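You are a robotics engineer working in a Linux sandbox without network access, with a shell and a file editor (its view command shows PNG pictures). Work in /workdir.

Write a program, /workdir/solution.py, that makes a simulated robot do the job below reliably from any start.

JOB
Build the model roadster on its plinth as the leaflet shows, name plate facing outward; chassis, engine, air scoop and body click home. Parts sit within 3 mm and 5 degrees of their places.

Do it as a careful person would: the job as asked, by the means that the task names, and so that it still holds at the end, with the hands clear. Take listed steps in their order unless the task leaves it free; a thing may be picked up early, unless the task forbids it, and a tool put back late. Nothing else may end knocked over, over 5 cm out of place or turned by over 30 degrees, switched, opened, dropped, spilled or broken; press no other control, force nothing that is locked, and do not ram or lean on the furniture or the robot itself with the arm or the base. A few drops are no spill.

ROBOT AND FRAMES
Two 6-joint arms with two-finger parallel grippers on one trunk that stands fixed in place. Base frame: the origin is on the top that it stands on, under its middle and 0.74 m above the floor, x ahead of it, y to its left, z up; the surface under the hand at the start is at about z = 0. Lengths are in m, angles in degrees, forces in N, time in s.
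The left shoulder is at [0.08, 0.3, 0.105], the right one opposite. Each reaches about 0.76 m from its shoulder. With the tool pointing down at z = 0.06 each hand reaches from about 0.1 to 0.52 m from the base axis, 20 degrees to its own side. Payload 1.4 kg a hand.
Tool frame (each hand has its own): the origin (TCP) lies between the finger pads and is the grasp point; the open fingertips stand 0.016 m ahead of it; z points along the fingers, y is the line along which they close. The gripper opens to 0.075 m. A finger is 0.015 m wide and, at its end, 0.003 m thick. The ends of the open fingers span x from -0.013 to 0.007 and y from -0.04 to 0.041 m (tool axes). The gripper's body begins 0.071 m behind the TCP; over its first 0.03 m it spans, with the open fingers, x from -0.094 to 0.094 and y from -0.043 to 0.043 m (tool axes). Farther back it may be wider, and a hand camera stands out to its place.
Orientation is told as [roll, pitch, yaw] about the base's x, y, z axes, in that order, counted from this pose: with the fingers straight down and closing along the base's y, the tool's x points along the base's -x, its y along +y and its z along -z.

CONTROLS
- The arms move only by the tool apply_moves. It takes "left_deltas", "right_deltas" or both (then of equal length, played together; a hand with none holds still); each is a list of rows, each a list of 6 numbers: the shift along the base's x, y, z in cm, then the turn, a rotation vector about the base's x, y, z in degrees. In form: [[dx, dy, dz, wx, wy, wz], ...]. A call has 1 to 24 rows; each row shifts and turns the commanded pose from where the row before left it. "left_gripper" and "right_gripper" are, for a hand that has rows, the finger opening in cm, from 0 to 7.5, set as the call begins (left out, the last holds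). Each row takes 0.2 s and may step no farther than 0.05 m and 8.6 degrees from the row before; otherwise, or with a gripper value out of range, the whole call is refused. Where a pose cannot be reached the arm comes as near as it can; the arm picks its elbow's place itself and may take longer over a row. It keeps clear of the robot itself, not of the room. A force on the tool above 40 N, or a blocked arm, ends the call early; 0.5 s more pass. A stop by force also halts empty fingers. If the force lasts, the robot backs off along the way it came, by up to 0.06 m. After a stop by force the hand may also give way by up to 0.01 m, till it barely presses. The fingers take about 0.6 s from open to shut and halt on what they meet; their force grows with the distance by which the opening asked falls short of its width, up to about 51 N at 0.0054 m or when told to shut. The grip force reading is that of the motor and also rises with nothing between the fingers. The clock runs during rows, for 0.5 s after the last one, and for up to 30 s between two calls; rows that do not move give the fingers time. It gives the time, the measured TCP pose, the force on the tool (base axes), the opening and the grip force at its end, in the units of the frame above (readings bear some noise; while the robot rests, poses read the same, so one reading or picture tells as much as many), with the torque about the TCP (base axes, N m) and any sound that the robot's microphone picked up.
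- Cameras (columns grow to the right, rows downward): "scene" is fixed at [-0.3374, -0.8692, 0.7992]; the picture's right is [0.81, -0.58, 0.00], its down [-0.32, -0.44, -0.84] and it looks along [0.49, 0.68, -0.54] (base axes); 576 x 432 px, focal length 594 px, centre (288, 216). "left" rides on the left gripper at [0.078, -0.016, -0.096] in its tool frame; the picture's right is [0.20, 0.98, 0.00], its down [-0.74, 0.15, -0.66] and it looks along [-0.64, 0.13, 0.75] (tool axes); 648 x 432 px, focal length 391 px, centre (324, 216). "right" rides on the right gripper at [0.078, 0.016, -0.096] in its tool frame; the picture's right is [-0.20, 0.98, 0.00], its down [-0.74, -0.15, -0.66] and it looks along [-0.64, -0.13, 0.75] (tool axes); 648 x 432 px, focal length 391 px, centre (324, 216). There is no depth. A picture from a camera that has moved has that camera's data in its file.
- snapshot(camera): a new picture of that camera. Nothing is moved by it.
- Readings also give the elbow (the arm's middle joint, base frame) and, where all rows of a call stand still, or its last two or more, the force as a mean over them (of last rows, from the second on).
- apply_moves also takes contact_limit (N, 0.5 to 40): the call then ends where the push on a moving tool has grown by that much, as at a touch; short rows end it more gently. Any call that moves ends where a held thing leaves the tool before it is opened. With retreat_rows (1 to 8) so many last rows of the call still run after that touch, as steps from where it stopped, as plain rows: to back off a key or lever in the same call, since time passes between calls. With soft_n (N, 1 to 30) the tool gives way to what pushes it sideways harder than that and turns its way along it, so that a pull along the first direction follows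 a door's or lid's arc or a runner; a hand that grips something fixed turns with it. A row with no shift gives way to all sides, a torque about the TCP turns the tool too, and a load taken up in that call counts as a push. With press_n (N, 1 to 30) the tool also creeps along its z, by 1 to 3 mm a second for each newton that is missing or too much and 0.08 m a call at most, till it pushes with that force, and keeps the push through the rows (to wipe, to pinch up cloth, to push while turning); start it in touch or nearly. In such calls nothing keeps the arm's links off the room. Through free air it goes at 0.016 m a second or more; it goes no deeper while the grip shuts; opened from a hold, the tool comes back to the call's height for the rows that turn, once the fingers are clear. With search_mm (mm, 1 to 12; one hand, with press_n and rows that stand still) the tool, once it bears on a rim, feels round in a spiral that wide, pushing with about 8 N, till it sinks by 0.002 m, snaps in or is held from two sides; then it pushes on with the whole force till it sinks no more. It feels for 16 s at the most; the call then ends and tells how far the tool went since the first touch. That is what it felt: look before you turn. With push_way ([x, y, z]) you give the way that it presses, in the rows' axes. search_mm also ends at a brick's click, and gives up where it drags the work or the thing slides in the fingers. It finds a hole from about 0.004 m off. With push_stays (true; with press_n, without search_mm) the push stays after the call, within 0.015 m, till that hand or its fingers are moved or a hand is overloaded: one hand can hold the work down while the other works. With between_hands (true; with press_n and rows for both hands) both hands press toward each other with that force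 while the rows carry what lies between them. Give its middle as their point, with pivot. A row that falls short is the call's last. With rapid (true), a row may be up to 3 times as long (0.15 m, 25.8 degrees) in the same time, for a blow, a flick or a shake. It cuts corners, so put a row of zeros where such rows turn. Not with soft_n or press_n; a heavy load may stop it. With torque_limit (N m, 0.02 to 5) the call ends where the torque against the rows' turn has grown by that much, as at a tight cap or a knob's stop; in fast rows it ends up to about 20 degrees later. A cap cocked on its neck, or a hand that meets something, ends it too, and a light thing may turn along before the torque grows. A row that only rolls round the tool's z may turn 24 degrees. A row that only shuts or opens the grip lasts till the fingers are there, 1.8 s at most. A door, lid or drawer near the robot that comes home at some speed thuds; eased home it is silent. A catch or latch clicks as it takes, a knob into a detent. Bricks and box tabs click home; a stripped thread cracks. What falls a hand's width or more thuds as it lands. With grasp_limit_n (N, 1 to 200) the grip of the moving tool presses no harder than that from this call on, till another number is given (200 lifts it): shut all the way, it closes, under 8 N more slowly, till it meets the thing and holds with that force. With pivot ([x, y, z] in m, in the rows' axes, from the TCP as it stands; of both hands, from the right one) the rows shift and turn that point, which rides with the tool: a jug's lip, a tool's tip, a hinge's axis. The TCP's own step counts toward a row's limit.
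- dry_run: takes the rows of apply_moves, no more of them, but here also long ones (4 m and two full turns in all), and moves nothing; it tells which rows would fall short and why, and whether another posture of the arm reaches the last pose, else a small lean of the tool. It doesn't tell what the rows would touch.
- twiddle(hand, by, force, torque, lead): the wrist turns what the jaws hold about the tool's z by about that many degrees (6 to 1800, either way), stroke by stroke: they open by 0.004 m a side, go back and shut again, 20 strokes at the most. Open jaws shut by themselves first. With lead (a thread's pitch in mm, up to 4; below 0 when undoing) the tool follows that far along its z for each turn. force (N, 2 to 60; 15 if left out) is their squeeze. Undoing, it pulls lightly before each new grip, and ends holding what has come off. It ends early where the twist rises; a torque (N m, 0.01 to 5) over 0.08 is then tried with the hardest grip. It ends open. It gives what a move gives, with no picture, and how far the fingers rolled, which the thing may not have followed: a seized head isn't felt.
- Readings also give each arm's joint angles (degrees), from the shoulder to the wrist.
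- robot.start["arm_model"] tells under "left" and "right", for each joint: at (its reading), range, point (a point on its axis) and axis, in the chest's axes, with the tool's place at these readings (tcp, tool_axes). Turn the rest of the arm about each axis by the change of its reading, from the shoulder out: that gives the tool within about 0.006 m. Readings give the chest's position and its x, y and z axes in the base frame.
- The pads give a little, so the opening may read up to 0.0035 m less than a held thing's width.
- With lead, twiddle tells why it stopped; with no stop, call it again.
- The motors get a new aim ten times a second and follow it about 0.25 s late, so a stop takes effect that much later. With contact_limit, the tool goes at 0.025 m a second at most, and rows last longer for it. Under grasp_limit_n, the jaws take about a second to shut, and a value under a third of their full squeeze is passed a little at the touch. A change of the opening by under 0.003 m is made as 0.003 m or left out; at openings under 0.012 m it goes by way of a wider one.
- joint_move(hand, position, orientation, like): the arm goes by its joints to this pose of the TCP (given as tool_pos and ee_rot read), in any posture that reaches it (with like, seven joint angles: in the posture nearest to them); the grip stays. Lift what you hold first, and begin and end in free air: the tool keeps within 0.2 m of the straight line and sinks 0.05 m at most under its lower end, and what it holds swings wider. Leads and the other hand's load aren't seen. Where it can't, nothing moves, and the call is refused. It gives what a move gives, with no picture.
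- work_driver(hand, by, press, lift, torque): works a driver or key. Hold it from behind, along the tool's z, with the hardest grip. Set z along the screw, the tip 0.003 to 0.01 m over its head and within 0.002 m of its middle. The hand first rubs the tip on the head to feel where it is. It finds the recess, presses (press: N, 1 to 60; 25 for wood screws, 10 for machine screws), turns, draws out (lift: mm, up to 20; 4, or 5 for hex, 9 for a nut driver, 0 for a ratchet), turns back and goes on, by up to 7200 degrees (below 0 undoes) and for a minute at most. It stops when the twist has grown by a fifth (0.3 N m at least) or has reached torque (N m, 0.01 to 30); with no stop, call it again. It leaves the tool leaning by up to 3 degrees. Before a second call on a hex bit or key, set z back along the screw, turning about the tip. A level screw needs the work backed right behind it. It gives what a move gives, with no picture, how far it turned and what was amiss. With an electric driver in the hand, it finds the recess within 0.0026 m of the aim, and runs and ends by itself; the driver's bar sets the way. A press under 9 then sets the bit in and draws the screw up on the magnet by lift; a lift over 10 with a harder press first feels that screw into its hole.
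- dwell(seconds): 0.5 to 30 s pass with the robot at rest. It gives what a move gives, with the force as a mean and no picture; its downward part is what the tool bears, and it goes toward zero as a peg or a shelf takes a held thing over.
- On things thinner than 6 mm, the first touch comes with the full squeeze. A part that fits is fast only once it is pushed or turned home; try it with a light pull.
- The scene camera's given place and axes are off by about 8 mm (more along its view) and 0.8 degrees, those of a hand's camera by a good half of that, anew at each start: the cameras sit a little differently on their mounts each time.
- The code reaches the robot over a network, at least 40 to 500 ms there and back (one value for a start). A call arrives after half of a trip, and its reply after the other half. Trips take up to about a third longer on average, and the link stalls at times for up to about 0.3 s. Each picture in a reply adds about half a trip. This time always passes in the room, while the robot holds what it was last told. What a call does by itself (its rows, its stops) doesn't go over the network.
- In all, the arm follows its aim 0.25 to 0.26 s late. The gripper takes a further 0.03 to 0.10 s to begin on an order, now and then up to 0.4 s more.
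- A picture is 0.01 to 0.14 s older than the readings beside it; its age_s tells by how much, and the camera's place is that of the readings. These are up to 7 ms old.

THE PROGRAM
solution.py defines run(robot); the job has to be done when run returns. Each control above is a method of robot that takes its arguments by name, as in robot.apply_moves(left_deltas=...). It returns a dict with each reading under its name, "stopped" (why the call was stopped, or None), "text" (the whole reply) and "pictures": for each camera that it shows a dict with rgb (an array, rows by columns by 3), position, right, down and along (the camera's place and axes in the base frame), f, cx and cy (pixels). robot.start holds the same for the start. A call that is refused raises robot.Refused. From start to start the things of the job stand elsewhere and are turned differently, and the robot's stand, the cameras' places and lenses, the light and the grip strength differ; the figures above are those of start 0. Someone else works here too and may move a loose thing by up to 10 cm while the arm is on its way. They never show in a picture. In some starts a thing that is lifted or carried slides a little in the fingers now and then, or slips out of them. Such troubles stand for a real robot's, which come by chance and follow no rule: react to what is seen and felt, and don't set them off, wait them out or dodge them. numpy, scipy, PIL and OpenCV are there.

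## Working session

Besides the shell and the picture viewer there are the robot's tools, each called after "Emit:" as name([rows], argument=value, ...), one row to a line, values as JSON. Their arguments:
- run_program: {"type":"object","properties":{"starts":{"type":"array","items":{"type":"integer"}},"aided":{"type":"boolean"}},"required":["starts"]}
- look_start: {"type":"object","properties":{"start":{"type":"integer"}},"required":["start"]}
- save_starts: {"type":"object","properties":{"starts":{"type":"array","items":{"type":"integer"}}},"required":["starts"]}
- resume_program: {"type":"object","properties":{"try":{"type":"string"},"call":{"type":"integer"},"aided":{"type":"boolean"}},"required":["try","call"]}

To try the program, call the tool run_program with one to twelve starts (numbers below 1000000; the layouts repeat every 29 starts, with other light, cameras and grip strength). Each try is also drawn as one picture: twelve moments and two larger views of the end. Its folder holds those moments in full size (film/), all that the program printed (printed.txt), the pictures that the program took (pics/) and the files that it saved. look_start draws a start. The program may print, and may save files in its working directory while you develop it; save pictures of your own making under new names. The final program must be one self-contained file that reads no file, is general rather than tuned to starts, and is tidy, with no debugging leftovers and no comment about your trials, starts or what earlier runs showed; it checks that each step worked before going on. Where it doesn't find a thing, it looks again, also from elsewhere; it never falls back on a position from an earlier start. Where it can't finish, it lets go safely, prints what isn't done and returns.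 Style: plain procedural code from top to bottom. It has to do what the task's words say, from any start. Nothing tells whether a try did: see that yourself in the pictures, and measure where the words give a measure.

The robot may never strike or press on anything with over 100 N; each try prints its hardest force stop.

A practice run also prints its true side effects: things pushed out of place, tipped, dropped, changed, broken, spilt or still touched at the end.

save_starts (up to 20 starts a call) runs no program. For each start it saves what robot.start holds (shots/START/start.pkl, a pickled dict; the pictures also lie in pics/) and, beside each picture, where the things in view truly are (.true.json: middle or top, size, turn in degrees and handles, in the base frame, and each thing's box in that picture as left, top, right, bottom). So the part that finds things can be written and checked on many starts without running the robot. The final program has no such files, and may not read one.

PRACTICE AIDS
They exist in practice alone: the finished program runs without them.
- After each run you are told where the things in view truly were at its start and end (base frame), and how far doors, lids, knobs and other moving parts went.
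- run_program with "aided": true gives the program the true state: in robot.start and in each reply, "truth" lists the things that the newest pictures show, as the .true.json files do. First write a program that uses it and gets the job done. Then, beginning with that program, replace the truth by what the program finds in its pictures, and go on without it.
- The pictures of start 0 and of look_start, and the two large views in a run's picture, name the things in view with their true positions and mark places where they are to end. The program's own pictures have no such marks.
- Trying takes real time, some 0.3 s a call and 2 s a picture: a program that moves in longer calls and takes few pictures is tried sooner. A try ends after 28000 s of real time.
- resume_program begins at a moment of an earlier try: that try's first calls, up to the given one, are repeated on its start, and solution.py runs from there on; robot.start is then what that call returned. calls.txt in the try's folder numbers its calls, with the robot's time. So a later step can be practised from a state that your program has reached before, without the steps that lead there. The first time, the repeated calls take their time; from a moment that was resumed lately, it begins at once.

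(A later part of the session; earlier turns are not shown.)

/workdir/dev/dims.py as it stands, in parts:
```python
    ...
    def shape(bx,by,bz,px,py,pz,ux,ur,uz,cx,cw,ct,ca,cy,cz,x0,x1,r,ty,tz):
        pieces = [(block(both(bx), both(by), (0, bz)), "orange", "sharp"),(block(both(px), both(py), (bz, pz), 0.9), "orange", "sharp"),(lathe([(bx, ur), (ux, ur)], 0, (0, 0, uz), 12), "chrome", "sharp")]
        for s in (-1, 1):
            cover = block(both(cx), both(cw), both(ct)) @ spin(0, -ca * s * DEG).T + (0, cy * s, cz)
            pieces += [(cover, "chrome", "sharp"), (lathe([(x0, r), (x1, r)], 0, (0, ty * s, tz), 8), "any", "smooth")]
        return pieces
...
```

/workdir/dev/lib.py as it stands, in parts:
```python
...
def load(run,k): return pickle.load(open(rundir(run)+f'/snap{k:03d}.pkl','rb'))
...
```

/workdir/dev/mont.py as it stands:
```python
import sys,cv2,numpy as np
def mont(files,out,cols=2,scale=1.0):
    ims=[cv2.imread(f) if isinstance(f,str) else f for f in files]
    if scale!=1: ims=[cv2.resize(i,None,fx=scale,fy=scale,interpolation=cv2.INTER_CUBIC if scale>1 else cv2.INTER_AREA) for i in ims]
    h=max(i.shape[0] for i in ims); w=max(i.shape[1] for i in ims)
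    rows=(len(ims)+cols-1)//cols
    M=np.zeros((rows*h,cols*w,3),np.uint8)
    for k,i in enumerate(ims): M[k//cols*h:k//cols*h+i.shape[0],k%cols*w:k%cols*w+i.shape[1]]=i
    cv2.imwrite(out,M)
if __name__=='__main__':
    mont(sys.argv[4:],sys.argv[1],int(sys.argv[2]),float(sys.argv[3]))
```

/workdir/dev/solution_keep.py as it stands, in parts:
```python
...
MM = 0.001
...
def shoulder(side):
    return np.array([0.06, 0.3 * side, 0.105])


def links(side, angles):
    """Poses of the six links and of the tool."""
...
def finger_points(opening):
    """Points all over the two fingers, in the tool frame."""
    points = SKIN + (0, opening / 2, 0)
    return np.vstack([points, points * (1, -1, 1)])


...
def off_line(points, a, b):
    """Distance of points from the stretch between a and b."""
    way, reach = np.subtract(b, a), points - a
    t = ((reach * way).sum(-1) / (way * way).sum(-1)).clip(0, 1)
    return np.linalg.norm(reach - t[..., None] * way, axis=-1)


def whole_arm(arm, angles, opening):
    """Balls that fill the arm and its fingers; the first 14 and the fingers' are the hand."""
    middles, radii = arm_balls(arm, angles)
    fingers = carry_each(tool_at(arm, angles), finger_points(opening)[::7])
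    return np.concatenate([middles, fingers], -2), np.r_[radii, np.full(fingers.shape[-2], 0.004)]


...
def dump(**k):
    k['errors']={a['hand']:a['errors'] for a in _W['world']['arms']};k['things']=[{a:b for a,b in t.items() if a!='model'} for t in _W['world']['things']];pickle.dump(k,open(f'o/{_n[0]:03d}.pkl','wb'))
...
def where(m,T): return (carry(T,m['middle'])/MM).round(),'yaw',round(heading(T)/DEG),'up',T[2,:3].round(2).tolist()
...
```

```bash
cd /workdir && cp dev/solution_keep.py solution.py && cat dev/lib.py | head -30; cat > dev/b1.py <<'E'
exec(open('/workdir/dev/lib.py').read())
import pickle,re,collections
out=pickle.load(open('/workdir/runs/023_start0/probe.pkl','rb'))
print(collections.Counter(re.sub(r'[-\d.]+','',re.search(r'\(row \d+: ([^;]*)',t)[1]) if 'short' in t else 'ok' for _,t in out))
Q=[];Y=[]
for qs,t in out:
    if 'short' not in t: Q+=list(qs[1:]);Y+=[0]*24;continue
    rows=[int(x) for x in re.search(r'fall short: row ([\d, ]+)',t)[1].replace(' ','').split(',') if x]
    if 'body' not in t: continue
    Q+=list(qs[1:rows[0]]);Y+=[0]*(rows[0]-1)
    Q+=[qs[rows[0]]];Y+=[1]
Q=np.array(Q);Y=np.array(Y);pickle.dump((Q,Y),open('/workdir/dev/body.pkl','wb'))
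for q in Q[Y==1][:70]:
    print(np.degrees(q).round(),(links(1,q)[6,:3,3]/MM).round(),links(1,q)[6,:3,0].round(1),links(1,q)[6,:3,2].round(1))
print(Y.sum(),len(Y))
E
python dev/b1.py
```

```text
import sys,pickle,glob,os
sys.path.insert(0,'/workdir/dev')
for f in sorted(glob.glob('/workdir/src/*.py')): exec(compile(open(f).read(),f,'exec'))
from mont import mont
rx=lambda a:spin(0,a);ry=lambda a:spin(1,a);rz=lambda a:spin(2,a)
np.set_printoptions(precision=3,suppress=True,linewidth=200)
def rundir(run): return sorted(glob.glob(f'/workdir/runs/{run}*'))[0]
def load(run,k): return pickle.load(open(rundir(run)+f'/snap{k:03d}.pkl','rb'))
def nsnap(run): return len(glob.glob(rundir(run)+'/snap*.pkl'))
def mkpic(d,cam=None):
    cam=cam or d['cam'];p=d['pictures'][cam]
    R=Rotation.from_matrix(np.c_[p['right'],p['down'],p['along']]).as_matrix()
    rgb=p['rgb'];tone=cv2.GaussianBlur((np.sqrt(rgb/255.)*255*256).astype(np.uint16),(0,0),0.6)
    free=np.zeros(rgb.shape[:2],bool);free[3:-3,3:-3]=True
    if cam!='scene':
        m=np.zeros(rgb.shape[:2],np.uint8)
        polys=[[(195,140),(245,160),(275,432),(0,432),(0,380)],[(410,105),(460,110),(648,290),(648,432),(460,432)],[(0,360),(648,360),(648,432),(0,432)]]
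        for q in polys: cv2.fillPoly(m,[np.array(q)],1)
        if cam=='left': m=m[:,::-1]
        free&=m==0
    return dict(pose=pose(R,p['position']),f=p['f'],centre=np.array([p['cx']-.5,p['cy']-.5]),rgb=rgb,tone=tone,free=free,grain=1.0,cam=cam,d=d)
def truth(d,name):
    return [t for t in d['truth'] if t['name']==name]
def overlay(pic,things,scale=2,crop=True,pad=15,rot=True,others=(),text=None):
    im=(255*(pic['rgb'][:,:,::-1]/255.)**.7).astype(np.uint8)
    P=[project(pic,carry(T,m['edge'][outline(pic,m,T,list(things)+list(others),3000)]))[0] for m,T in things]
    A=np.vstack(P) if P else np.zeros((0,2))
    x0=y0=0
    if crop and len(A):
        x0,y0=np.maximum(A.min(0)-pad,0).astype(int);x1,y1=(A.max(0)+pad).astype(int);im=im[y0:y1,x0:x1]
Counter({'ok': 514, "the arm would meet the robot's body": 179, 'the arm would meet the other arm': 7})
[ 22. -27.  53. -26.  -0. -60.] [160. 380.  46.] [-0.8  0.6 -0. ] [ 0. -0. -1.]
[-82. -29.  62. -37.  23. -68.] [179. 186.  40.] [0.8 0.5 0.3] [ 0.4 -0.  -0.9]
[ -9. -37.  45. -10.  -0.  63.] [152. 245.  98.] [-0.6 -0.8 -0. ] [ 0. -0. -1.]
[-17. -15.  46. -25.   5.  -4.] [187. 280.  54.] [-0.9  0.4  0.1] [-0.1  0.1 -1. ]
[-90.  28.  14. -67.   8. -93.] [ 126. -163.    3.] [1.  0.  0.2] [ 0.1 -0.4 -0.9]
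[-82.  27.  16. -18.   4. -35.] [129.  81.  17.] [0.5 0.8 0.4] [ 0.   0.4 -0.9]
[-12. -34.  58. -24. -13.  77.] [148. 198.  52.] [-0.4 -0.9  0.2] [-0.1 -0.2 -1. ]
[-64.  10.  44. -20.  15. -12.] [147. 241.  34.] [-0.2  0.8  0.6] [-0.   0.6 -0.8]
[-18.  20.  41.  -8. -11.  47.] [114. 216.  52.] [-0.5 -0.6  0.6] [-0.8  0.1 -0.6]
[-65.  16.  51. -28.  32. -88.] [224. 245.   8.] [0.9 0.1 0.4] [ 0.2  0.7 -0.7]
[ 20.  15.  44.  -7. -33. -50.] [144. 265.  62.] [-0.9  0.4  0.3] [-0.4 -0.7 -0.5]
[-74.  30.  11. -79. -53. -49.] [  85. -192.   48.] [ 0.4  0.3 -0.9] [-0.7 -0.6 -0.5]
[ 28. -21.  48. -15.   3.  43.] [152. 324.  65.] [-0.3 -0.9  0.1] [-0.2 -0.  -1. ]
[  4.  -9.  49. -17.  11.  16.] [132. 325.  52.] [-0.9 -0.3  0.3] [-0.4  0.2 -0.9]
[ 18. -23.  67. -31. -34.  91.] [190. 207.  38.] [ 0.4 -0.7  0.5] [-0.  -0.6 -0.8]
[-83. -15.  57. -46.  61.  29.] [210. 168.  64.] [-0.3  0.8 -0.5] [ 0.9  0.1 -0.5]
[ -6. -47.  48.  -7.  22. -96.] [170. 392. 131.] [0.1 0.9 0.4] [ 0.1  0.4 -0.9]
[ -7. -48.  53. -21.  10.  51.] [172. 282.  77.] [-0.7 -0.7 -0.3] [ 0.3  0.1 -0.9]
[-88.  11.  15. -29.   4. -65.] [121.  -8.  70.] [0.9 0.4 0.1] [ 0.1 -0.  -1. ]
[-51.  10.  47. -22.  11.  -9.] [139. 263.  22.] [-0.4  0.7  0.6] [-0.2  0.6 -0.8]
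[ 76.  14.  47. -22. -22.  94.] [192. 396.  11.] [1.  0.1 0.3] [ 0.2 -0.7 -0.7]
[-91.  30.  26.  -8.  45.   4.] [173. 131.  69.] [-0.   0.7  0.7] [ 0.7  0.5 -0.5]
[ -2. -52.  61. -31.  20.  80.] [210. 309.  60.] [-0.1 -0.9 -0.4] [ 0.4  0.3 -0.9]
[-26. -43.  49. -13.   3.  74.] [142. 224.  91.] [-0.7 -0.7 -0.1] [ 0.1  0.  -1. ]
[-96.  30.  18. -28.  34.   6.] [122.  46.   4.] [0.  1.  0.3] [ 0.6  0.2 -0.8]
[-16. -36.  60. -29. -11. -92.] [195. 275.  28.] [ 0.3  0.9 -0.2] [ 0.  -0.2 -1. ]
[-33. -39.  47. -24.  -4. -27.] [177. 233.  95.] [-0.5  0.8 -0.3] [ 0.2 -0.2 -1. ]
[106.  16.  46.  -8. -38. -69.] [109. 382.  48.] [-0.5 -0.8 -0. ] [ 0.8 -0.4 -0.5]
[-89.  39.   6. -87.  44. -13.] [ 194. -193.   15.] [ 0.1  0.8 -0.5] [ 0.7 -0.5 -0.5]
[ 55. -44.  66. -45.   3. -70.] [115. 463.  34.] [-1.   0.3 -0.1] [ 0.2  0.3 -0.9]
[-96. -15.  55. -22.  53.  73.] [156. 191.  54.] [-0.5  0.6 -0.6] [ 0.8  0.1 -0.6]
[-82.  24.  33. -16.   5. -38.] [119. 180.  18.] [0.5 0.6 0.6] [-0.   0.7 -0.7]
[ 94.  -7.  51. -30. -20.  46.] [139. 424.  33.] [ 0.7 -0.6  0.4] [ 0.4 -0.2 -0.9]
[-74. -31.  61. -44.  -5. -41.] [117. 157.  17.] [ 0.4  0.9 -0.2] [-0.  -0.3 -1. ]
[ 28. -31.  42. -14.  11.  -3.] [134. 378. 105.] [-0.9 -0.4 -0. ] [-0.   0.2 -1. ]
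[ 81.   5.  40. -15. -15.  -3.] [116. 396.  54.] [-0.2 -0.9  0.5] [ 0.2 -0.5 -0.8]
[ -3. -27.  45. -19.  -2. -10.] [170. 295.  79.] [-1.   0.2 -0. ] [ 0. -0. -1.]
[-73. -24.  46. -23.  -0.   3.] [ 92. 185.  67.] [-0.3  0.9 -0. ] [-0. -0. -1.]
[-66.  18.  48. -32.  19.  -7.] [149. 243.  -9.] [-0.2  0.8  0.6] [ 0.1  0.6 -0.8]
[-74.   5.  47. -22.  31. -10.] [174. 233.  50.] [-0.1  0.8  0.6] [ 0.4  0.6 -0.7]
[-42. -34.  48. -14.   0. -24.] [136. 258.  84.] [-0.4  0.9  0. ] [ 0.  0. -1.]
[ 18. -16.  47. -28.  58.  11.] [146. 473. 120.] [-0.9 -0.4 -0.1] [-0.3  0.8 -0.5]
[-102.  -16.   56.  -81.   29. -108.] [108. -30. 102.] [ 0.8 -0.1  0.5] [ 0.3 -0.7 -0.7]
[ -9. -22.  47. -14. -14.  42.] [141. 218.  82.] [-0.8 -0.5  0.3] [-0.2 -0.2 -1. ]
[-84.  52. -38. -25.  52.  65.] [ 217. -187.   60.] [-0.6  0.2 -0.8] [ 0.8 -0.  -0.6]
[ -95.   -1.   69. -116.   49.  110.] [127. -39.  31.] [-0.7 -0.7 -0.2] [ 0.7 -0.6 -0.4]
[-93.  20.  37. -88.  62.  99.] [ 163. -104.   21.] [-0.5 -0.6 -0.7] [ 0.9 -0.3 -0.4]
[ 76.   3.  40.  -6. -28. -20.] [142. 368.  89.] [-0.5 -0.7  0.4] [ 0.3 -0.6 -0.7]
[ 11.  14.  44. -18.  -3.  -2.] [138. 307.  28.] [-0.8 -0.1  0.6] [-0.6 -0.2 -0.8]
[-26. -19.  45.  -8.   0.  84.] [133. 217.  73.] [-0.5 -0.9  0. ] [-0.3  0.1 -0.9]
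[-103.    2.   36.  -52.   50.    7.] [121.  18.  73.] [ 0.1  0.9 -0.3] [ 0.7 -0.3 -0.6]
[ 31. -24.  46. -21.  -0. -13.] [156. 369.  72.] [-0.9 -0.3  0. ] [-0. -0. -1.]
[-89.  -6.  51. -68.  27. -43.] [166.  41.  33.] [0.6 0.8 0. ] [ 0.5 -0.3 -0.8]
[ 62.  20.  44. -18. -31. -33.] [155. 344.  25.] [-0.8 -0.5  0.4] [ 0.2 -0.8 -0.6]
[-54.   2.  48. -24.  44.  -5.] [221. 277.  67.] [-0.5  0.7  0.5] [ 0.4  0.6 -0.7]
[ 84.  -9.  43. -10. -20.   2.] [128. 375.  85.] [-0.1 -0.9  0.4] [ 0.3 -0.4 -0.9]
[ 81. -36.  63. -47.   8.  55.] [ 97. 468.  25.] [ 0.7 -0.6 -0.3] [-0.1  0.4 -0.9]
[ 18. -22.  52. -29.   0. -31.] [170. 361.  40.] [-1.   0.2  0. ] [-0. -0. -1.]
[ 18. -34.  50. -34.  44.  23.] [173. 445. 109.] [-0.7 -0.5 -0.5] [ 0.   0.7 -0.7]
[-90.  41.  37. -19.  36.  15.] [149. 204.   3.] [-0.2  0.6  0.7] [ 0.6  0.7 -0.4]
[-94.  34.   6. -70.  55. -11.] [ 167. -147.   48.] [ 0.2  0.9 -0.4] [ 0.8 -0.3 -0.5]
[ 28. -20.  69. -33. -38. 100.] [206. 223.  33.] [ 0.7 -0.5  0.5] [ 0.1 -0.6 -0.8]
[-93.  13.  39. -79.  22. -49.] [136. -55.   2.] [ 0.7  0.7 -0.1] [ 0.4 -0.4 -0.8]
[-71. -36.  47. -10.   0. -74.] [134. 217.  92.] [0.8 0.6 0. ] [-0.  0. -1.]
[-100.   14.   21.  -13.   60.   40.] [151.  61. 116.] [-0.2  1.  -0.2] [ 0.9  0.  -0.5]
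[-92. -19.  55. -33.  21. -67.] [152. 160.  44.] [0.9 0.3 0.4] [ 0.4  0.  -0.9]
[ 46. -23.  48.  -5. -32. -85.] [153. 322.  76.] [-0.8  0.4 -0.5] [ 0.2 -0.6 -0.8]
[ 21.  -7.  46. -31. -20. -23.] [207. 314.  32.] [-1.  0. -0.] [ 0.  -0.4 -0.9]
[-85.   4.  29. -43. -10. -54.] [93. 11. 40.] [ 0.7  0.6 -0.2] [-0.2 -0.2 -1. ]
[-60. -11.  43. -15.  21.  -1.] [163. 241.  79.] [-0.5  0.8  0.3] [ 0.2  0.4 -0.9]
179 16167
```

```bash
cd /workdir && cat > dev/b2.py <<'E'
exec(open('/workdir/dev/lib.py').read())
import pickle
from scipy.optimize import minimize,least_squares
Q,Y=pickle.load(open('/workdir/dev/body.pkl','rb'))
F=links(1,Q);foot=shoulder(1)
def pts(link,ps): return np.einsum('nij,kj->nki',F[:,link,:3,:3],np.array(ps,float))+F[:,link,None,:3,3]
def seg(a,b,n=6): return np.linspace(a,b,n)
def gaps_(p):
    # hand: rail capsule, camera ball, motor capsule, wrist ball, fingers
    H=[(pts(6,seg((p[0],0,p[2]),(p[1],0,p[2]),7)),p[3]),(pts(6,[(p[4],-.016,p[5])]),p[6]),(pts(6,seg((-.044,0,-.1),(-.044,0,-.166),3)),p[7]),(pts(3,seg((p[18],0,0),(p[18],0,-.074),3)),p[8]),(pts(6,seg((0,0,0),(-.02,0,-.06),3)),p[9]),(pts(2,seg((0,0,.06),(.2,0,.06),5)),p[19])]
    G=[]
    for P,r in H:
        G.append([off_line(P,foot*(1,1,0)+(p[10],0,0),foot*(1,1,0)+(p[10],0,p[11])).min(1)-r-p[12]+(1 if P is H[-1][0] else 0),
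                  off_line(P,(p[13],0,0),(p[13],0,.8)).min(1)-r-p[14],
                  off_line(P,(p[15],-.3,p[16]),(p[15],.3,p[16])).min(1)-r-p[17],
                  off_line(P,F[:,None,1,:3,3],F[:,None,2,:3,3]).min(1)-r-p[20]+(1 if P is H[-1][0] else 0)])
    return np.array(G)
p0=np.array([-.08,.08,-.086,.03,.078,-.1,.025,.035,.04,.02,0,.1,.06,0,.05,0,.05,.04,.02,.035,.04])
def loss(p):
    g=gaps_(p).min((0,1));z=np.where(Y,(g+.002),-g)/.002
    return (np.logaddexp(0,z)*np.where(Y,3,1)).sum()+(((p-p0)/.03)**2).sum()
near=(gaps_(p0).min((0,1))<.06)|(Y==1);Q=Q[near];Y=Y[near];F=F[near];print(near.sum(),loss(p0))
r=minimize(lambda x:loss(x*.01),p0*100,method='BFGS',options=dict(maxiter=150));p=r.x*.01;print(r.fun,(p*1000).round())
G=gaps_(p);g=G.min((0,1))
print('Y1 gaps',np.sort(g[Y==1]*1000).round()[::-1][:60]);print('Y0 gaps',np.sort(g[Y==0]*1000).round()[:60])
import collections
print(collections.Counter(map(lambda k:np.unravel_index(k,G.shape[:2]),G.reshape(-1,len(Y)).argmin(0)[Y==1].tolist())))
E
time python dev/b2.py
```

```text
2824 6010.515269253061
1673.4372581479292 [-271.  126. -151.  -23.   62. -111.   29.   79.   40.   49.  -77.    0.  129.  -57.   -1.   -2.   33.   40.   20.   35.   46.]
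Y1 gaps [36. 26. 24. 19. 16. 16. 14. 14. 12. 12. 12. 11. 11.  9.  8.  7.  7.  6.  6.  6.  4.  4.  4.  4.  4.  3.  3.  3.  2.  2.  1.  1.  1.  1.  1.  1.  1.  0.  0.  0.  0.  0.  0.  0.  0. -1. -1. -1. -1.
 -1. -2. -2. -2. -2. -2. -2. -2. -2. -2. -2.]
Y0 gaps [-49. -46. -43. -37. -35. -35. -32. -29. -29. -29. -29. -29. -26. -23. -23. -22. -22. -21. -21. -21. -21. -21. -20. -20. -20. -20. -19. -18. -18. -18. -18. -18. -17. -17. -17. -17. -16. -16. -15.
 -15. -15. -15. -14. -13. -13. -13. -13. -13. -13. -12. -12. -12. -12. -12. -12. -11. -11. -11. -11. -11.]
Counter({(np.int64(1), np.int64(3)): 43, (np.int64(2), np.int64(3)): 39, (np.int64(2), np.int64(2)): 23, (np.int64(4), np.int64(0)): 23, (np.int64(4), np.int64(3)): 22, (np.int64(1), np.int64(2)): 5, (np.int64(0), np.int64(2)): 4, (np.int64(4), np.int64(2)): 4, (np.int64(2), np.int64(0)): 4, (np.int64(0), np.int64(3)): 4, (np.int64(2), np.int64(1)): 4, (np.int64(1), np.int64(0)): 3, (np.int64(0), np.int64(0)): 1})
real	2m57.477s
user	2m57.017s
sys	0m0.148s
```

```bash
cd /workdir && cat > dev/b3.py <<'E'
exec(open('/workdir/dev/lib.py').read())
import pickle
Q,Y=pickle.load(open('/workdir/dev/body.pkl','rb'))
arm=dict(side=1,errors=np.zeros(24))
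F=links(1,Q);foot=shoulder(1)
mid,rad=whole_arm(arm,Q,.075)
idx=np.r_[0:14,len(rad)-len(finger_points(0)[::7]):len(rad)]
hand,hr=mid[:,idx],rad[idx]
C=np.array([(off_line(hand, foot * (1, 1, 0), foot) - hr - 0.068).min(1),
 (off_line(hand, F[:, None, 1, :3, 3], F[:, None, 2, :3, 3]) - hr - 0.055).min(1),
 (off_line(mid, (0, 0, 0), (0, 0, 0.8)) - rad - 0.04).min(1), (off_line(hand, (0, 0, 0), (0, 0, 0.03)) - hr - 0.07).min(1),
 (off_line(hand, (0, -.3, .03), (0, .3, .03)) - hr - 0.04).min(1)]).T*1000
g=C[:,:4].min(1)
o=np.argsort(-g[Y==1])
for q,c,f in list(zip(Q[Y==1][o],C[Y==1][o],F[Y==1][o]))[:70]: print(np.degrees(q).round(),c.round(),(f[6,:3,3]*1000).round(),(f[4,:3,3]*1000).round(),(f[3,:3,3]*1000).round())
print(np.histogram(g[Y==0],[-100,-20,-10,0,10,20,30,40,50,60])[0],np.histogram(g[Y==1],[-100,-20,-10,0,10,20,30,40,50,60])[0])
E
python dev/b3.py
```

```text
[-74.  30.  11. -79. -53. -49.] [281. 152.  61.  71.   7.] [  85. -192.   48.] [ 177. -106.  165.] [164. -62. 223.]
[-78.  26.  15. -82. -40. -56.] [268. 152.  40.  64.   3.] [  81. -196.   41.] [ 143. -101.  170.] [133. -54. 226.]
[-95. -27.  60. -41.  33. -94.] [33. 32. 32. 48. 27.] [172. 122.  70.] [ 47. 153. 185.] [ 48. 163. 258.]
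[ 81. -36.  63. -47.   8.  55.] [ 35.  31.  85. 338.  83.] [ 97. 468.  25.] [ 80. 434. 192.] [ 76. 408. 262.]
[-65. -18.  55. -39. -24. -72.] [27. 24. 63. 54. 12.] [100. 141.  12.] [131. 144. 181.] [130. 146. 255.]
[ 52. -49.  69. -54. -29. -55.] [ 26.  24.  80. 311.  82.] [212. 417.  43.] [129. 389. 191.] [103. 356. 252.]
[-92. -19.  55. -33.  21. -67.] [26. 22. 22. 41.  3.] [152. 160.  44.] [ 53. 138. 184.] [ 53. 133. 258.]
[ 76.  14.  47. -22. -22.  94.] [ 20.  25. 241. 321.  89.] [192. 396.  11.] [112. 503. 120.] [123. 548. 177.]
[ 62.   8.  39. -19.  -5. -60.] [ 20.  33. 240. 322.  85.] [100. 426.  24.] [167. 505. 161.] [184. 537. 226.]
[ -83.   31.   13. -106.   38.   42.] [275. 152.  18. 103.  30.] [ 209. -243.   73.] [ 116. -136.  172.] [108. -71. 206.]
[ 94.  -7.  51. -30. -20.  46.] [ 17.  19. 211. 323.  87.] [139. 424.  33.] [ 48. 486. 165.] [ 47. 505. 237.]
[ 94.  22.  50. -31. -41.  13.] [ 16.  21. 240. 318.  82.] [168. 401.  17.] [ 44. 503.  79.] [ 40. 551. 135.]
[-56. -11.  52. -28.   2.  84.] [22. 16. 46. 43. 32.] [102. 168.  14.] [159. 154. 176.] [169. 139. 248.]
[ 55. -44.  66. -45.   3. -70.] [ 15.  17.  84. 322.  82.] [115. 463.  34.] [126. 394. 191.] [109. 371. 259.]
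[ 72.  -9.  48. -23.   1.  74.] [ 19.  15. 198. 319.  90.] [138. 412.  30.] [118. 477. 188.] [124. 495. 260.]
[-82. -29.  62. -37.  23. -68.] [15. 16. 64. 77. 16.] [179. 186.  40.] [ 78. 166. 177.] [ 78. 171. 251.]
[-65.  16.  51. -28.  32. -88.] [13. 27. 97. 76. 60.] [224. 245.   8.] [144. 123.  98.] [164.  80. 155.]
[ 50.  13.  41. -21.   8. -35.] [ 11.  25. 239. 313.  78.] [ 94. 418.  22.] [207. 477. 137.] [232. 508. 200.]
[101.  21.  43. -19. -22. -48.] [ 13.  11. 240. 301.  55.] [ 75. 391.   8.] [ 19. 521. 106.] [  9. 573. 158.]
[-84.  52. -38. -25.  52.  65.] [373. 152.  10. 112.  29.] [ 217. -187.   60.] [ 109. -192.  194.] [ 107. -178.  266.]
[ 77. -22.  54. -27.  11. 110.] [ 14.  10. 144. 320.  69.] [103. 448.  23.] [ 95. 450. 195.] [ 97. 457. 269.]
[105.  19.  47. -29. -34.   4.] [ 25.   7. 239. 328.  69.] [126. 423.  14.] [  3. 510.  96.] [ -8. 553. 156.]
[-96. -15.  55. -22.  53.  73.] [  6.  16.  24.  59. -25.] [156. 191.  54.] [ 45. 146. 177.] [ 43. 122. 247.]
[-82.  24.  33. -16.   5. -38.] [ 23.  42.  18.   5. -21.] [119. 180.  18.] [ 96.  41. 116.] [103.  -8. 171.]
[ 79. -19.  47. -18.   1.  73.] [  8.   3. 156. 316.  83.] [121. 414.  58.] [ 91. 463. 220.] [ 94. 476. 293.]
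[ 63.  18.  44.  -6. -23.  49.] [  3.   3. 240. 262.  83.] [178. 324.  73.] [154. 485. 127.] [182. 540. 169.]
[-81. -24.  50. -23.  -3. -68.] [ 8.  3. 54. 63. 30.] [113. 174.  54.] [ 85. 146. 221.] [ 85. 143. 295.]
[-34.  28.  35.  -7.   4.  13.] [  6.   3. 172. 148.  58.] [133. 250.  47.] [265. 159. 107.] [315. 124. 150.]
[ 41. -26.  53. -23.  10. -76.] [  8.   3. 153. 303.  89.] [107. 436.  56.] [170. 397. 211.] [173. 400. 285.]
[-74. -31.  61. -44.  -5. -41.] [ 0.  2. 70. 53. 12.] [117. 157.  17.] [ 99. 161. 188.] [ 94. 179. 260.]
[-83. -15.  57. -46.  61.  29.] [-1.  5. 32. 70. 35.] [210. 168.  64.] [ 80. 122. 167.] [ 80. 127. 241.]
[ 45. -25.  49. -18.  14.  42.] [  2.  -1. 150. 257.  71.] [122. 380.  61.] [166. 406. 225.] [171. 411. 299.]
[ 50. -33.  63. -34.   5.  95.] [ -1.   1. 123. 287.  72.] [171. 386.  13.] [140. 394. 182.] [137. 391. 256.]
[104. -21.  46. -18. -20.   9.] [ 17.  -2. 156. 311.  72.] [ 96. 414.  82.] [ 21. 459. 230.] [ 18. 468. 303.]
[ -87.   42.   20. -117.   31.  -95.] [250. 151.  -2.  17.  14.] [ 215. -214.    3.] [  85. -123.   69.] [ 81. -63. 112.]
[-23.  20.  52. -37.  39. -15.] [  6.  -3. 214. 222. 104.] [191. 368.   4.] [243. 221.  77.] [283. 204. 137.]
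[  8. -38.  47. -11.  -0.  85.] [ -2.  -4. 203. 228. 100.] [176. 272.  92.] [168. 316. 259.] [166. 315. 333.]
[ 55.  -5.  46.  -7. -13.  67.] [ -5.  -3. 217. 255.  94.] [169. 323.  75.] [164. 447. 193.] [188. 481. 255.]
[-16. -36.  60. -29. -11. -92.] [ -2.  -5. 201. 179.  89.] [195. 275.  28.] [176. 267. 199.] [170. 269. 273.]
[ -2. -52.  61. -31.  20.  80.] [ -0.  -6. 208. 194. 102.] [210. 309.  60.] [151. 296. 221.] [123. 297. 290.]
[-22. -34.  48. -11.   5. 100.] [ -4.  -6. 151. 164.  82.] [160. 230.  79.] [172. 255. 249.] [175. 254. 322.]
[-20. -13.  52. -21. -18. -53.] [ -4.  -7. 175. 162.  52.] [137. 252.  31.] [217. 242. 184.] [238. 234. 254.]
[ 17. -57.  46. -12.   2. -57.] [ -6.  -7. 184. 264. 102.] [142. 369. 126.] [113. 316. 287.] [ 85. 308. 355.]
[-26. -19.  45.  -8.   0.  84.] [ -4.  -7. 123. 138.  60.] [133. 217.  73.] [203. 231. 230.] [224. 221. 300.]
[106.  16.  46.  -8. -38. -69.] [ -3.  -7. 239. 272.  33.] [109. 382.  48.] [  6. 494. 128.] [-10. 551. 172.]
[   3.    5.   49.  -14.   26. -107.] [  0.  -8. 227. 279. 101.] [165. 417.  39.] [246. 310. 147.] [295. 313. 203.]
[ 37.  -3.  62. -57. -55.  -1.] [ -8.  -6. 225. 232.  93.] [246. 271.  21.] [202. 408. 115.] [205. 410. 189.]
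[ 21. -26.  51. -21.   7. -32.] [ -3.  -8. 181. 274.  88.] [137. 376.  60.] [196. 353. 220.] [200. 354. 294.]
[-29.  -9.  54. -17.  31. -75.] [ -4.  -8. 212. 220.  87.] [200. 363.  69.] [198. 223. 170.] [229. 207. 235.]
[ 63. -31.  48. -13. -12. -79.] [ -6.  -8. 111. 298.  68.] [100. 401.  71.] [118. 416. 242.] [120. 421. 316.]
[-16. -31.  48. -17.   1. -45.] [ -4.  -9. 210. 205.  90.] [167. 304.  77.] [189. 264. 242.] [189. 264. 316.]
[-73.  14.  33.  -9.   5.  -1.] [26. -9. 63. 36. 24.] [107. 199.  61.] [133.  63. 164.] [146.  19. 222.]
[  6. -35.  44. -12.  -3. -50.] [ -3.  -9. 207. 252.  96.] [159. 336.  97.] [184. 313. 266.] [181. 312. 340.]
[-95.  -2.  61. -58.  51.  -9.] [-9. -5. -3.  4. 14.] [181. 149.  17.] [ 45. 115. 116.] [ 45. 113. 190.]
[ -86.  -30.   47.   -8.   24. -103.] [ -4. -10.  62. 112.  67.] [173. 189. 111.] [ 68. 172. 246.] [ 69. 161. 319.]
[ -2.  -6.  47.  -5.  35. -93.] [  1. -10. 220. 282. 114.] [172. 427. 100.] [232. 294. 191.] [276. 292. 251.]
[-71. -36.  47. -10.   0. -74.] [ -4. -10. 104. 122.  68.] [134. 217.  92.] [ 98. 191. 258.] [ 98. 191. 332.]
[ 74. -34.  49. -14.  -3.  96.] [ -6. -10.  95. 306.  84.] [145. 403.  79.] [ 95. 418. 243.] [ 95. 420. 317.]
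[ 48. -75.  76. -46.   8.  45.] [-10.  -9.  75. 245.  89.] [175. 413.  37.] [103. 347. 179.] [ 68. 308. 231.]
[-72.   9.  52. -28.  37.  45.] [-11.  -3.  70.  56.  -3.] [158. 245.   9.] [121. 117. 118.] [134.  78. 179.]
[ 22. -27.  53. -26.  -0. -60.] [ -5. -11. 179. 278.  97.] [160. 380.  46.] [195. 354. 213.] [195. 354. 287.]
[  6. -51.  51. -16.  -1.  87.] [ -9. -11. 199. 220. 109.] [188. 268.  99.] [139. 309. 259.] [119. 306. 330.]
[ 18. -22.  52. -29.   0. -31.] [ -9. -11. 191. 272.  97.] [170. 361.  40.] [216. 352. 206.] [217. 352. 280.]
[-51.  -7.  51. -31.   6. -26.] [ -5. -11. 131. 104.  72.] [160. 236.  18.] [180. 153. 167.] [192. 140. 239.]
[-89.  39.   6. -87.  44. -13.] [295. 152. -11.  58.  40.] [ 194. -193.   15.] [  71. -151.  127.] [  70. -101.  181.]
[-57. -45.  49. -15.   6. -36.] [-10. -12. 136. 147.  75.] [147. 248.  97.] [112. 221. 264.] [105. 232. 336.]
[-33. -25.  53. -43.  -6. -25.] [ -7. -12. 185. 165. 103.] [210. 206.  38.] [205. 207. 210.] [189. 217. 282.]
[  4.   1.  51. -37. -45. -12.] [ -6. -12. 209. 180. 102.] [200. 198.  33.] [265. 315. 142.] [283. 316. 213.]
[ 84.  -9.  43. -10. -20.   2.] [ -1. -12. 200. 301.  74.] [128. 375.  85.] [ 81. 484. 209.] [ 84. 514. 277.]
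[ 18. -16.  47. -28.  58.  11.] [ -4. -13. 198. 297. 109.] [146. 473. 120.] [234. 358. 212.] [238. 359. 285.]
[ 55  94 182 264 334 428 559 659 857] [69 55 25 11 12  3  2  1  0]
```

```bash
cd /workdir && cat lg.sh; grep -v "stops so far" runs/022_start17/log.txt | tail -12 | cut -c1-420; cat src/60_find.py
```

```text
#!/bin/bash
# lg.sh run [pattern]
f=$(ls -d /workdir/runs/$1*|head -1); grep -E "${2:-.}" $f/log.txt | sed 's/np.float64//g; s/  */ /g; s/\[ /[/g; s/ [0-9]*s\]/]/; s/\. / /g; s/\.\]/]/g' | cut -c1-${3:-150}
[221 34s]   down 0 0 [ 0.1 -0.1  3.7  0.   0.  -0.3] 28.8
[222 34s]   down 3 0 [ 1.   0.5  2.1  0.1 -0.2 -0.1] 28.8
[223 34s]   down 6 0 [ 1.3  0.7 -1.4  0.4 -0.1  0. ] 28.8
[224 34s]   down 1 0 [ 1.4  0.5 -1.3  0.1  0.1  0.1] 28.8
[229 34s]   refit plinth #40 0.55 [-0.4  0.8  0.2  0.1 -0.1  0. ]
[229 34s]   check #41 [0.6899999976158142, 0.5] [-0.5 -0.   1.5  0.  -0.1 -0.1]
[229 34s] DONE radiator
[235 36s] inspect air scoop #42 [397. 343.  19.] yaw 163 up [-0.77, -0.59, -0.24] [(-0.44, 0), (-0.46, 91), (-0.48, 179), (-0.49, 88)] 3.0
[269 43s] survey [('chass', 285, 344), ('coach', 286, -190), ('plint', 228, 102), ('leafl', 524, 61), ('body', 174, -80), ('name ', 364, -242), ('spare', 290, -255), ('seat', 337, -51), ('seat', 149, -263), ('winds', 366, -136)]
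[302 49s] survey [('chass', 285, 344), ('coach', 286, -190), ('plint', 227, 102), ('leafl', 524, 61), ('body', 173, -80), ('name ', 363, -242), ('spare', 290, -255), ('seat', 336, -51), ('seat', 152, -267), ('winds', 366, -137)]
[334 56s] survey [('chass', 285, 344), ('coach', 286, -190), ('plint', 228, 102), ('leafl', 524, 61), ('body', 174, -80), ('name ', 363, -241), ('spare', 290, -255), ('seat', 336, -51), ('seat', 149, -263), ('winds', 367, -136)]
[335 56s] END 103


# ---------------------------------------------------------------- finding things

CHANCE = np.random.default_rng(1)
FIELD = np.mgrid[0.06:0.62:0.004, -0.54:0.54:0.004].transpose(1, 2, 0)


def new_thing(kind, T):
    return {"kind": kind, "model": KIT[kind], "pose": T, "built": None}


def bodies(things, but=()):
    return [(thing["model"], thing["pose"]) for thing in things if not any(thing is other for other in but)]


def relief(things, all_of_them=False):
    """Height map, a mm to the cell, of what a loose part may lie on, or of all things."""
    heights = np.zeros((700, 1200), np.float32)
    solids = [carry(thing["pose"], corners) for thing in things if all_of_them or thing["built"] or thing["kind"] in FLOORS
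              for corners in thing["model"]["solids"][: 1 if "board" in thing["kind"] and not all_of_them else None]]
    for corners in sorted(solids, key=lambda c: c[:, 2].max()):
        cv2.fillConvexPoly(heights, cv2.convexHull(np.rint(corners[:, 1::-1] / MM + (600, 0)).astype(np.int32)), corners[:, 2].max())
    return heights


def height_at(heights, points):
    cells = (points[..., :2] / MM + (0.5, 600.5)).astype(int)
    return heights[cells[..., 0].clip(0, 699), cells[..., 1].clip(0, 1199)]


def lowered(model, poses, heights):
    """The poses let down until they touch, and how far their weight is above the highest ground beneath."""
    feet = carry_each(poses, model["feet"])
    ground = height_at(heights, feet)
    poses = shifted(poses, (ground - feet[..., 2]).max(-1)[..., None] * UP)
    return poses, carry_each(poses, model["weight"])[..., 2] - ground.max(-1)


def likely_places(model, views, heights, count):
    """Places on the table where the views agree on the model's main paint."""
    paint = np.bincount(model["paint"][model["paint"] != ANY]).argmax()
    size = np.ptp(model["corners"], axis=0)
    points = np.float32(np.dstack([FIELD, height_at(heights, FIELD) + min(size[2] / 2, 0.012)]))
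    gains, telling = zip(*[evidence(view, points, paint) for view in views])
    heat = (np.sum(np.maximum(gains, -0.2), 0) / (np.sum(telling, 0) + 1)).clip(0).astype(np.float32)
    blur = np.median(size) / 0.012
    heat = cv2.GaussianBlur(heat, (0, 0), blur) - 0.7 * cv2.GaussianBlur(heat, (0, 0), 2 * model["radius"] / 0.006)
    peaks = np.argwhere((heat == cv2.dilate(heat, np.ones((9, 9)))) & (heat > max(0.3 * heat.max(), 0.005)))
    return [np.float64(points[i, j]) for i, j in sorted(peaks, key=lambda at: -heat[at[0], at[1]])[:count]]


def best_views(views, model, point, count):
    """The views that show most of what lies at this point, and largest."""
    cloud = point + np.vstack([np.zeros(3), np.eye(3), -np.eye(3)]) * model["radius"] * (0.7, 0.7, 0.2)
    worth = [view["telling"].take(pixel_of(view, cloud)).mean() ** 2 / np.linalg.norm(view["pose"][:3, 3] - point) for view in views]
    return [views[k] for k in np.argsort(worth)[::-1][:count] if worth[k] > 0.3]


def climb(model, poses, views, heights, steps, keep, tilt=1.0, count=120):
    """Shift and turn resting poses at random towards better colour scores. Returns those kept, best first."""
    sitting = lowered(model, poses, np.zeros((700, 1200), np.float32))[1]
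    for step in steps:
        moves = CHANCE.normal(size=(len(poses), 9, 6)) * step * np.r_[1, 1, 0, np.array([0.6 * tilt, 0.6 * tilt, 0.8]) / model["radius"]]
        moves[:, 0], moves[:, :6, 3:5] = 0, 0
        R = Rotation.from_rotvec(moves[..., 3:].reshape(-1, 3)).as_matrix().reshape(-1, 9, 3, 3) @ poses[:, None, :3, :3]
        tried, raised = lowered(model, pose(R, carry_each(poses, model["middle"])[:, None] + moves[..., :3] - R @ model["middle"]), heights)
        total, shown = colour_scores(model, tried.reshape(-1, 4, 4), views, count)
        scores = (total - 0.15 * shown * ((raised - sitting[:, None]) / MM).clip(0).ravel()).reshape(-1, 9)
        order = np.argsort(-scores.max(1))[: max(keep, int(0.7 * len(poses)))]
        poses, sitting = tried[order, scores.argmax(1)[order]], sitting[order]
    return poses


def like(model, T, near):
    """The pose that looks the same as T and is turned least from near."""
    options = T @ model["alike"]
    T = options[np.einsum("kij,ij->k", options[:, :3, :3], near[:3, :3]).argmax()]
    if model["round"] is not None:
        about = turn_of(T[:3, :3].T @ near[:3, :3])[model["round"]]
        T = T @ pose(spin(model["round"], about))
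    return T


def gap_between(model, A, B):
    """Distance between the middles and angle between two poses of a model, its likenesses aside."""
    return apart(like(model, A, B) @ pose(p=model["middle"]), B @ pose(p=model["middle"]))


def lettering(view, T):
    """From -1 to 1, whether the view shows the dark line of letters where the name plate at this pose has it."""
    points = carry(T, np.array([[(x, -2, z) for x in np.arange(-21, 21, 0.5)] for z in (17, 12.3, 21.7)]) * MM)
    facing, seen = unit(T[:3, 3] - view["pose"][:3, 3]) @ T[:3, 1], in_view(view, points).all(0)
    if facing < 0.25 or seen.mean() < 0.4:
        return 0.0
    line, below, above = LOGS[view["rgb"][..., 0].take(pixel_of(view, points[:, seen]))].mean(1)
    return facing * np.clip((min(below, above) - line - 0.025) / 0.025, -1, 1)


def merit(model, T, views, others):
    """How well the model at this pose shows in the views, by colours and edges, and in how many whole views."""
    total = shown = 0.0
    things = [(model, T)] + others
    telltale = np.bincount(model["paint"])[model["paint"]]
    telltale = np.sqrt(telltale.max() / telltale)
    for view in views:
        points, normals = carry(T, model["spot"][:500]), model["normal"][:500] @ T[:3, :3].T
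        facing = (unit(view["pose"][:3, 3] - points) * normals).sum(1).clip(0) * 4 / len(points)
        index = np.flatnonzero(facing)
        index = index[unhidden(view, points[index], things)]
        gain, telling = evidence(view, points[index], paints_facing(model["paint"][index], normals[index]))
        total += gain @ (facing[index] * telltale[index])
        shown += telling @ facing[index]
        total += lettering(view, T) if model is KIT["name plate"] else 0
        index = outline(view, model, T, things, 5000)
        if len(index) > 5:
            found = match_edges(view, carry(T, model["edge"][index]), model["way"][index] @ T[:3, :3].T, 1.2)[1]
            total += (found - 0.35) @ model["length"][index] / (3 * np.ptp(model["corners"], axis=0).sum()) * 2
    return total / (shown + 0.5), shown


def nearby(things, point, reach):
    return [(model, T) for model, T in things if np.linalg.norm(carry(T, model["middle"]) - point) < model["radius"] + reach]


def spreads_for(model):
    return (3, 1.5, 1) if model["radius"] < 0.04 else (6, 3, 1.5, 1)


def scenery(things, point, reach):
    """What a part near this point may lie on, and what may hide it."""
    return {"heights": relief(things), "clutter": relief(things, True),
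            "others": nearby(bodies([thing for thing in things if "board" not in thing["kind"]]), point, reach + 0.03)}


def laid_flat(model, T, scene):
    """The pose squared to the ground, if it is nearly so and the ground is level there; else None."""
    T = like(model, T, pose(spin(2, heading(T @ pose(spin(2, 90 * DEG))) - 90 * DEG))) if model["round"] == 1 else T
    axis = np.abs(T[2, :3]).argmax()
    R = turn(np.cross(T[:3, axis] * np.sign(T[2, axis]), UP)) @ T[:3, :3]
    flat = lowered(model, pose(R, carry(T, model["middle"]) - R @ model["middle"]), scene["heights"])[0]
    feet = carry(flat, model["feet"])[:, None] + spin(2, np.arange(4) * 90 * DEG)[:, 0] * 0.002
    level = np.ptp(height_at(scene["clutter"], feet)) < 0.5 * MM
    return flat if level and apart(flat, T)[1] < 9 * DEG and abs(flat[2, 3] - T[2, 3]) < 0.005 else None


def judged(model, poses, views, scene, count, racked=False):
    """The first few distinct poses laid on the views, as (merit, whole views, pose), best first."""
    found, begun = [], []
    for T in poses:
        if len(found) < count and all(d > 3 * MM or a > 15 * DEG for d, a in (gap_between(model, T, B) for B in begun)):
            begun.append(T)
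            flat = laid_flat(model, T, scene)
            weights = belief((3, 3, 0.7), 1 if racked else (2.5, 2.5, 8) if flat is None else (0.2, 0.2, 8))
            T = fit([(model, np.eye(4))], T if flat is None else flat, views, scene["others"], weights, None, spreads_for(model), 200)[0]
            worth, shown = merit(model, T, views, scene["others"])
            found.append((worth + 0.03 * (T[2, 2] > 0.9) + 0.1 * racked, shown, T))
    return sorted(found, key=lambda guess: -guess[0])


def racks_of(kind, things):
    return [thing["pose"] @ RACKS[kind] for thing in things if thing["kind"] == "coach board" and kind in RACKS]


def guesses(kind, point, views, things, scene, count, known=()):
    """Poses of a part that may lie at this point, as (merit, whole views, pose), best first."""
    model = KIT[kind]
    turns = (spin(2, np.arange(16) * 22.5 * DEG)[:, None] @ model["rests"]).reshape(-1, 3, 3)
    turns = np.vstack([turns, np.tile(spin(2, np.arange(16) * 22.5 * DEG), (2, 1, 1))])
    anchors = (model["spot"][CHANCE.integers(len(model["spot"]), size=len(turns))] + model["middle"]) / 2
    poses = pose(turns, point - (turns @ anchors[..., None])[..., 0])
    poses = climb(model, poses, views, scene["heights"], np.geomspace(0.3 * model["radius"], 0.6 * MM, 9), 24)
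    racks = [T for T in racks_of(kind, things) if np.linalg.norm(T[:3, 3] - point) < 0.04]
    found = judged(model, racks, views, scene, 1, True) + judged(model, [*known, *poses], views, scene, count)
    return sorted(found, key=lambda guess: -guess[0])


def mistakable(model, T):
    """Poses in which the model's main piece fills about the same space as at T."""
    turns, low, high = Rotation.create_group("O").as_matrix(), model["solids"][0].min(0), model["solids"][0].max(0)
    turns = turns[np.abs(np.abs(turns) @ model["half"] - model["half"]).max(1) < 0.2 * model["half"].min() + 0.5 * MM]
    return T @ pose(turns, (low + high) / 2 - turns @ (low + high) / 2)


def spot_part(kind, pictures, things):
    """The best guess at where a part lies, from pictures of the whole table."""
    model, heights = KIT[kind], relief(things)
    views = [backdrop(picture, things) for picture in pictures]
    points = likely_places(model, views, heights, 3)
    found = [(0.0, 0.0, None)]
    for point in points + [T[:3, 3] for T in racks_of(kind, things)]:
        chosen = best_views(views, model, point, 4)
        found += guesses(kind, point, chosen, things, scenery(things, point, model["radius"]), 3) if chosen else []
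    return max(found, key=lambda guess: guess[0])


def slab_of(kind):
    """The flat block that a board or the plinth chiefly is."""
    model = build([(KIT[kind]["solids"][0] / MM, list(PAINTS)[KIT[kind]["paints"][0]], "sharp")], 3)
    top = model["normal"][:, 2] > 0.5
    model.update({key: model[key][top] for key in ("spot", "normal", "paint")}, feet=model["corners"], weight=model["middle"])
    return model


def find_floors(arms, pictures):
    """Find the boards and the plinth, and from them the arms' errors."""
    flat = np.zeros((700, 1200), np.float32)
    views = [backdrop(picture, []) for picture in pictures]
    floors, sightings = [], []
    for kind, side, turns in zip(FLOORS, (1, -1, 0), ([-90], [-90], range(0, 180, 15))):
        slab = slab_of(kind)
        points = [p for p in likely_places(slab, views, flat, 4) if p[1] * side >= 0]
        poses = np.array([pose(spin(2, a * DEG), p) for p in points for a in turns])
        T = climb(slab, poses, views, flat, np.geomspace(0.03, 0.003, 10), 3, 0, 300)[0]
        floors.append(dict(new_thing(kind, T), model=slab))
    for spreads in ((6, 3, 1.5), (6, 3, 1.5, 1), (2, 1, 1), (1.5, 1)):
        rough, sightings = not sightings, []
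        for picture, view in zip(pictures, views):
            for floor in floors:
                model, T = floor["model"], floor["pose"]
                if in_view(picture, carry(T, model["spot"][:200])).mean() < 0.12:
                    continue
                if rough:
                    T = climb(model, np.array([T] * 3), [view], flat, np.geomspace(0.012, 0.001, 14), 2, 0, 800)[0]
                T, found, firmness = fit([(model, np.eye(4))], T, [picture], (), belief(8, 2), None, spreads, 400)
                if found > 0.45:
                    sightings.append(sighting(picture, floor, T, firmness))
        calibrate(arms, sightings, 6)
        for picture in pictures:
            picture["pose"] = tool_at(picture["arm"], picture["angles"]) @ picture["arm"]["mount"]
        if spreads == (2, 1, 1):
            for floor, count in zip(floors, (2, 4, 2)):
                face_floor(floor, pictures, count)
    return floors, sightings


def face_floor(floor, pictures, count):
    """Tell from its fittings which of its likely ways round a board or the plinth lies."""
    model, middle = KIT[floor["kind"]], floor["model"]["middle"]

    def fittings_found(T):
        found = []
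        for picture in pictures:
            index = outline(picture, model, T, [(model, T)])
            index = index[model["piece"][index] > 0]
            if len(index):
                found += list(match_edges(picture, carry(T, model["edge"][index]), model["way"][index] @ T[:3, :3].T, 1.5)[1])
        return np.mean(found or 0)

    turns = spin(2, np.arange(count) * 2 * np.pi / count)
    floor.update(model=model, pose=max(floor["pose"] @ pose(turns, middle - turns @ middle), key=fittings_found))


def find_leaflet(pictures, floors):
    """Stand the leaflet where it covers the most pixels of paper and the fewest of table."""
    eyes, rays, gains = [], [], []
    for view in (backdrop(picture, floors) for picture in pictures):
        pixels = np.argwhere(view["telling"][::14, ::14])[:, ::-1] * 14
        rays.append(sight(view, pixels))
        eyes.append(np.broadcast_to(view["pose"][:3, 3], rays[-1].shape))
        gains.append(evidence(view, eyes[-1] + rays[-1], list(PAINTS).index("paper"))[0])
    eyes, rays, gains = map(np.concatenate, (eyes, rays, gains))
    options = []
    for yaw in np.radians([-12, -6, 0, 6, 12]):
        axes = spin(2, yaw) @ spin(1, LEAN)
        eye, ray = eyes @ axes, rays @ axes
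        for x in np.arange(0.3, 0.62, 0.006):
            foot = np.array([x, 0, 0]) @ spin(1, LEAN)
            hits = eye - foot + ray * (foot[0] - eye[:, [0]]) / np.maximum(ray[:, [0]], 1e-3)
            sums, ends = np.histogram(hits[:, 1], 200, (-0.5, 0.5), weights=gains * (hits[:, 2] > 0))
            covered = np.convolve(sums, np.ones(84), "valid")
            options.append((covered.max(), x, ends[covered.argmax() + 42], yaw))
    _, x, y, yaw = max(options)
    T = pose(spin(2, yaw)) @ pose(p=(x, y, 0))
    return new_thing("leaflet", fit([(KIT["leaflet"], np.eye(4))], T, pictures, (), belief((6, 6, 0.2), (0.1, 0.1, 3)), None, (6, 3, 1.5), 300)[0])
```

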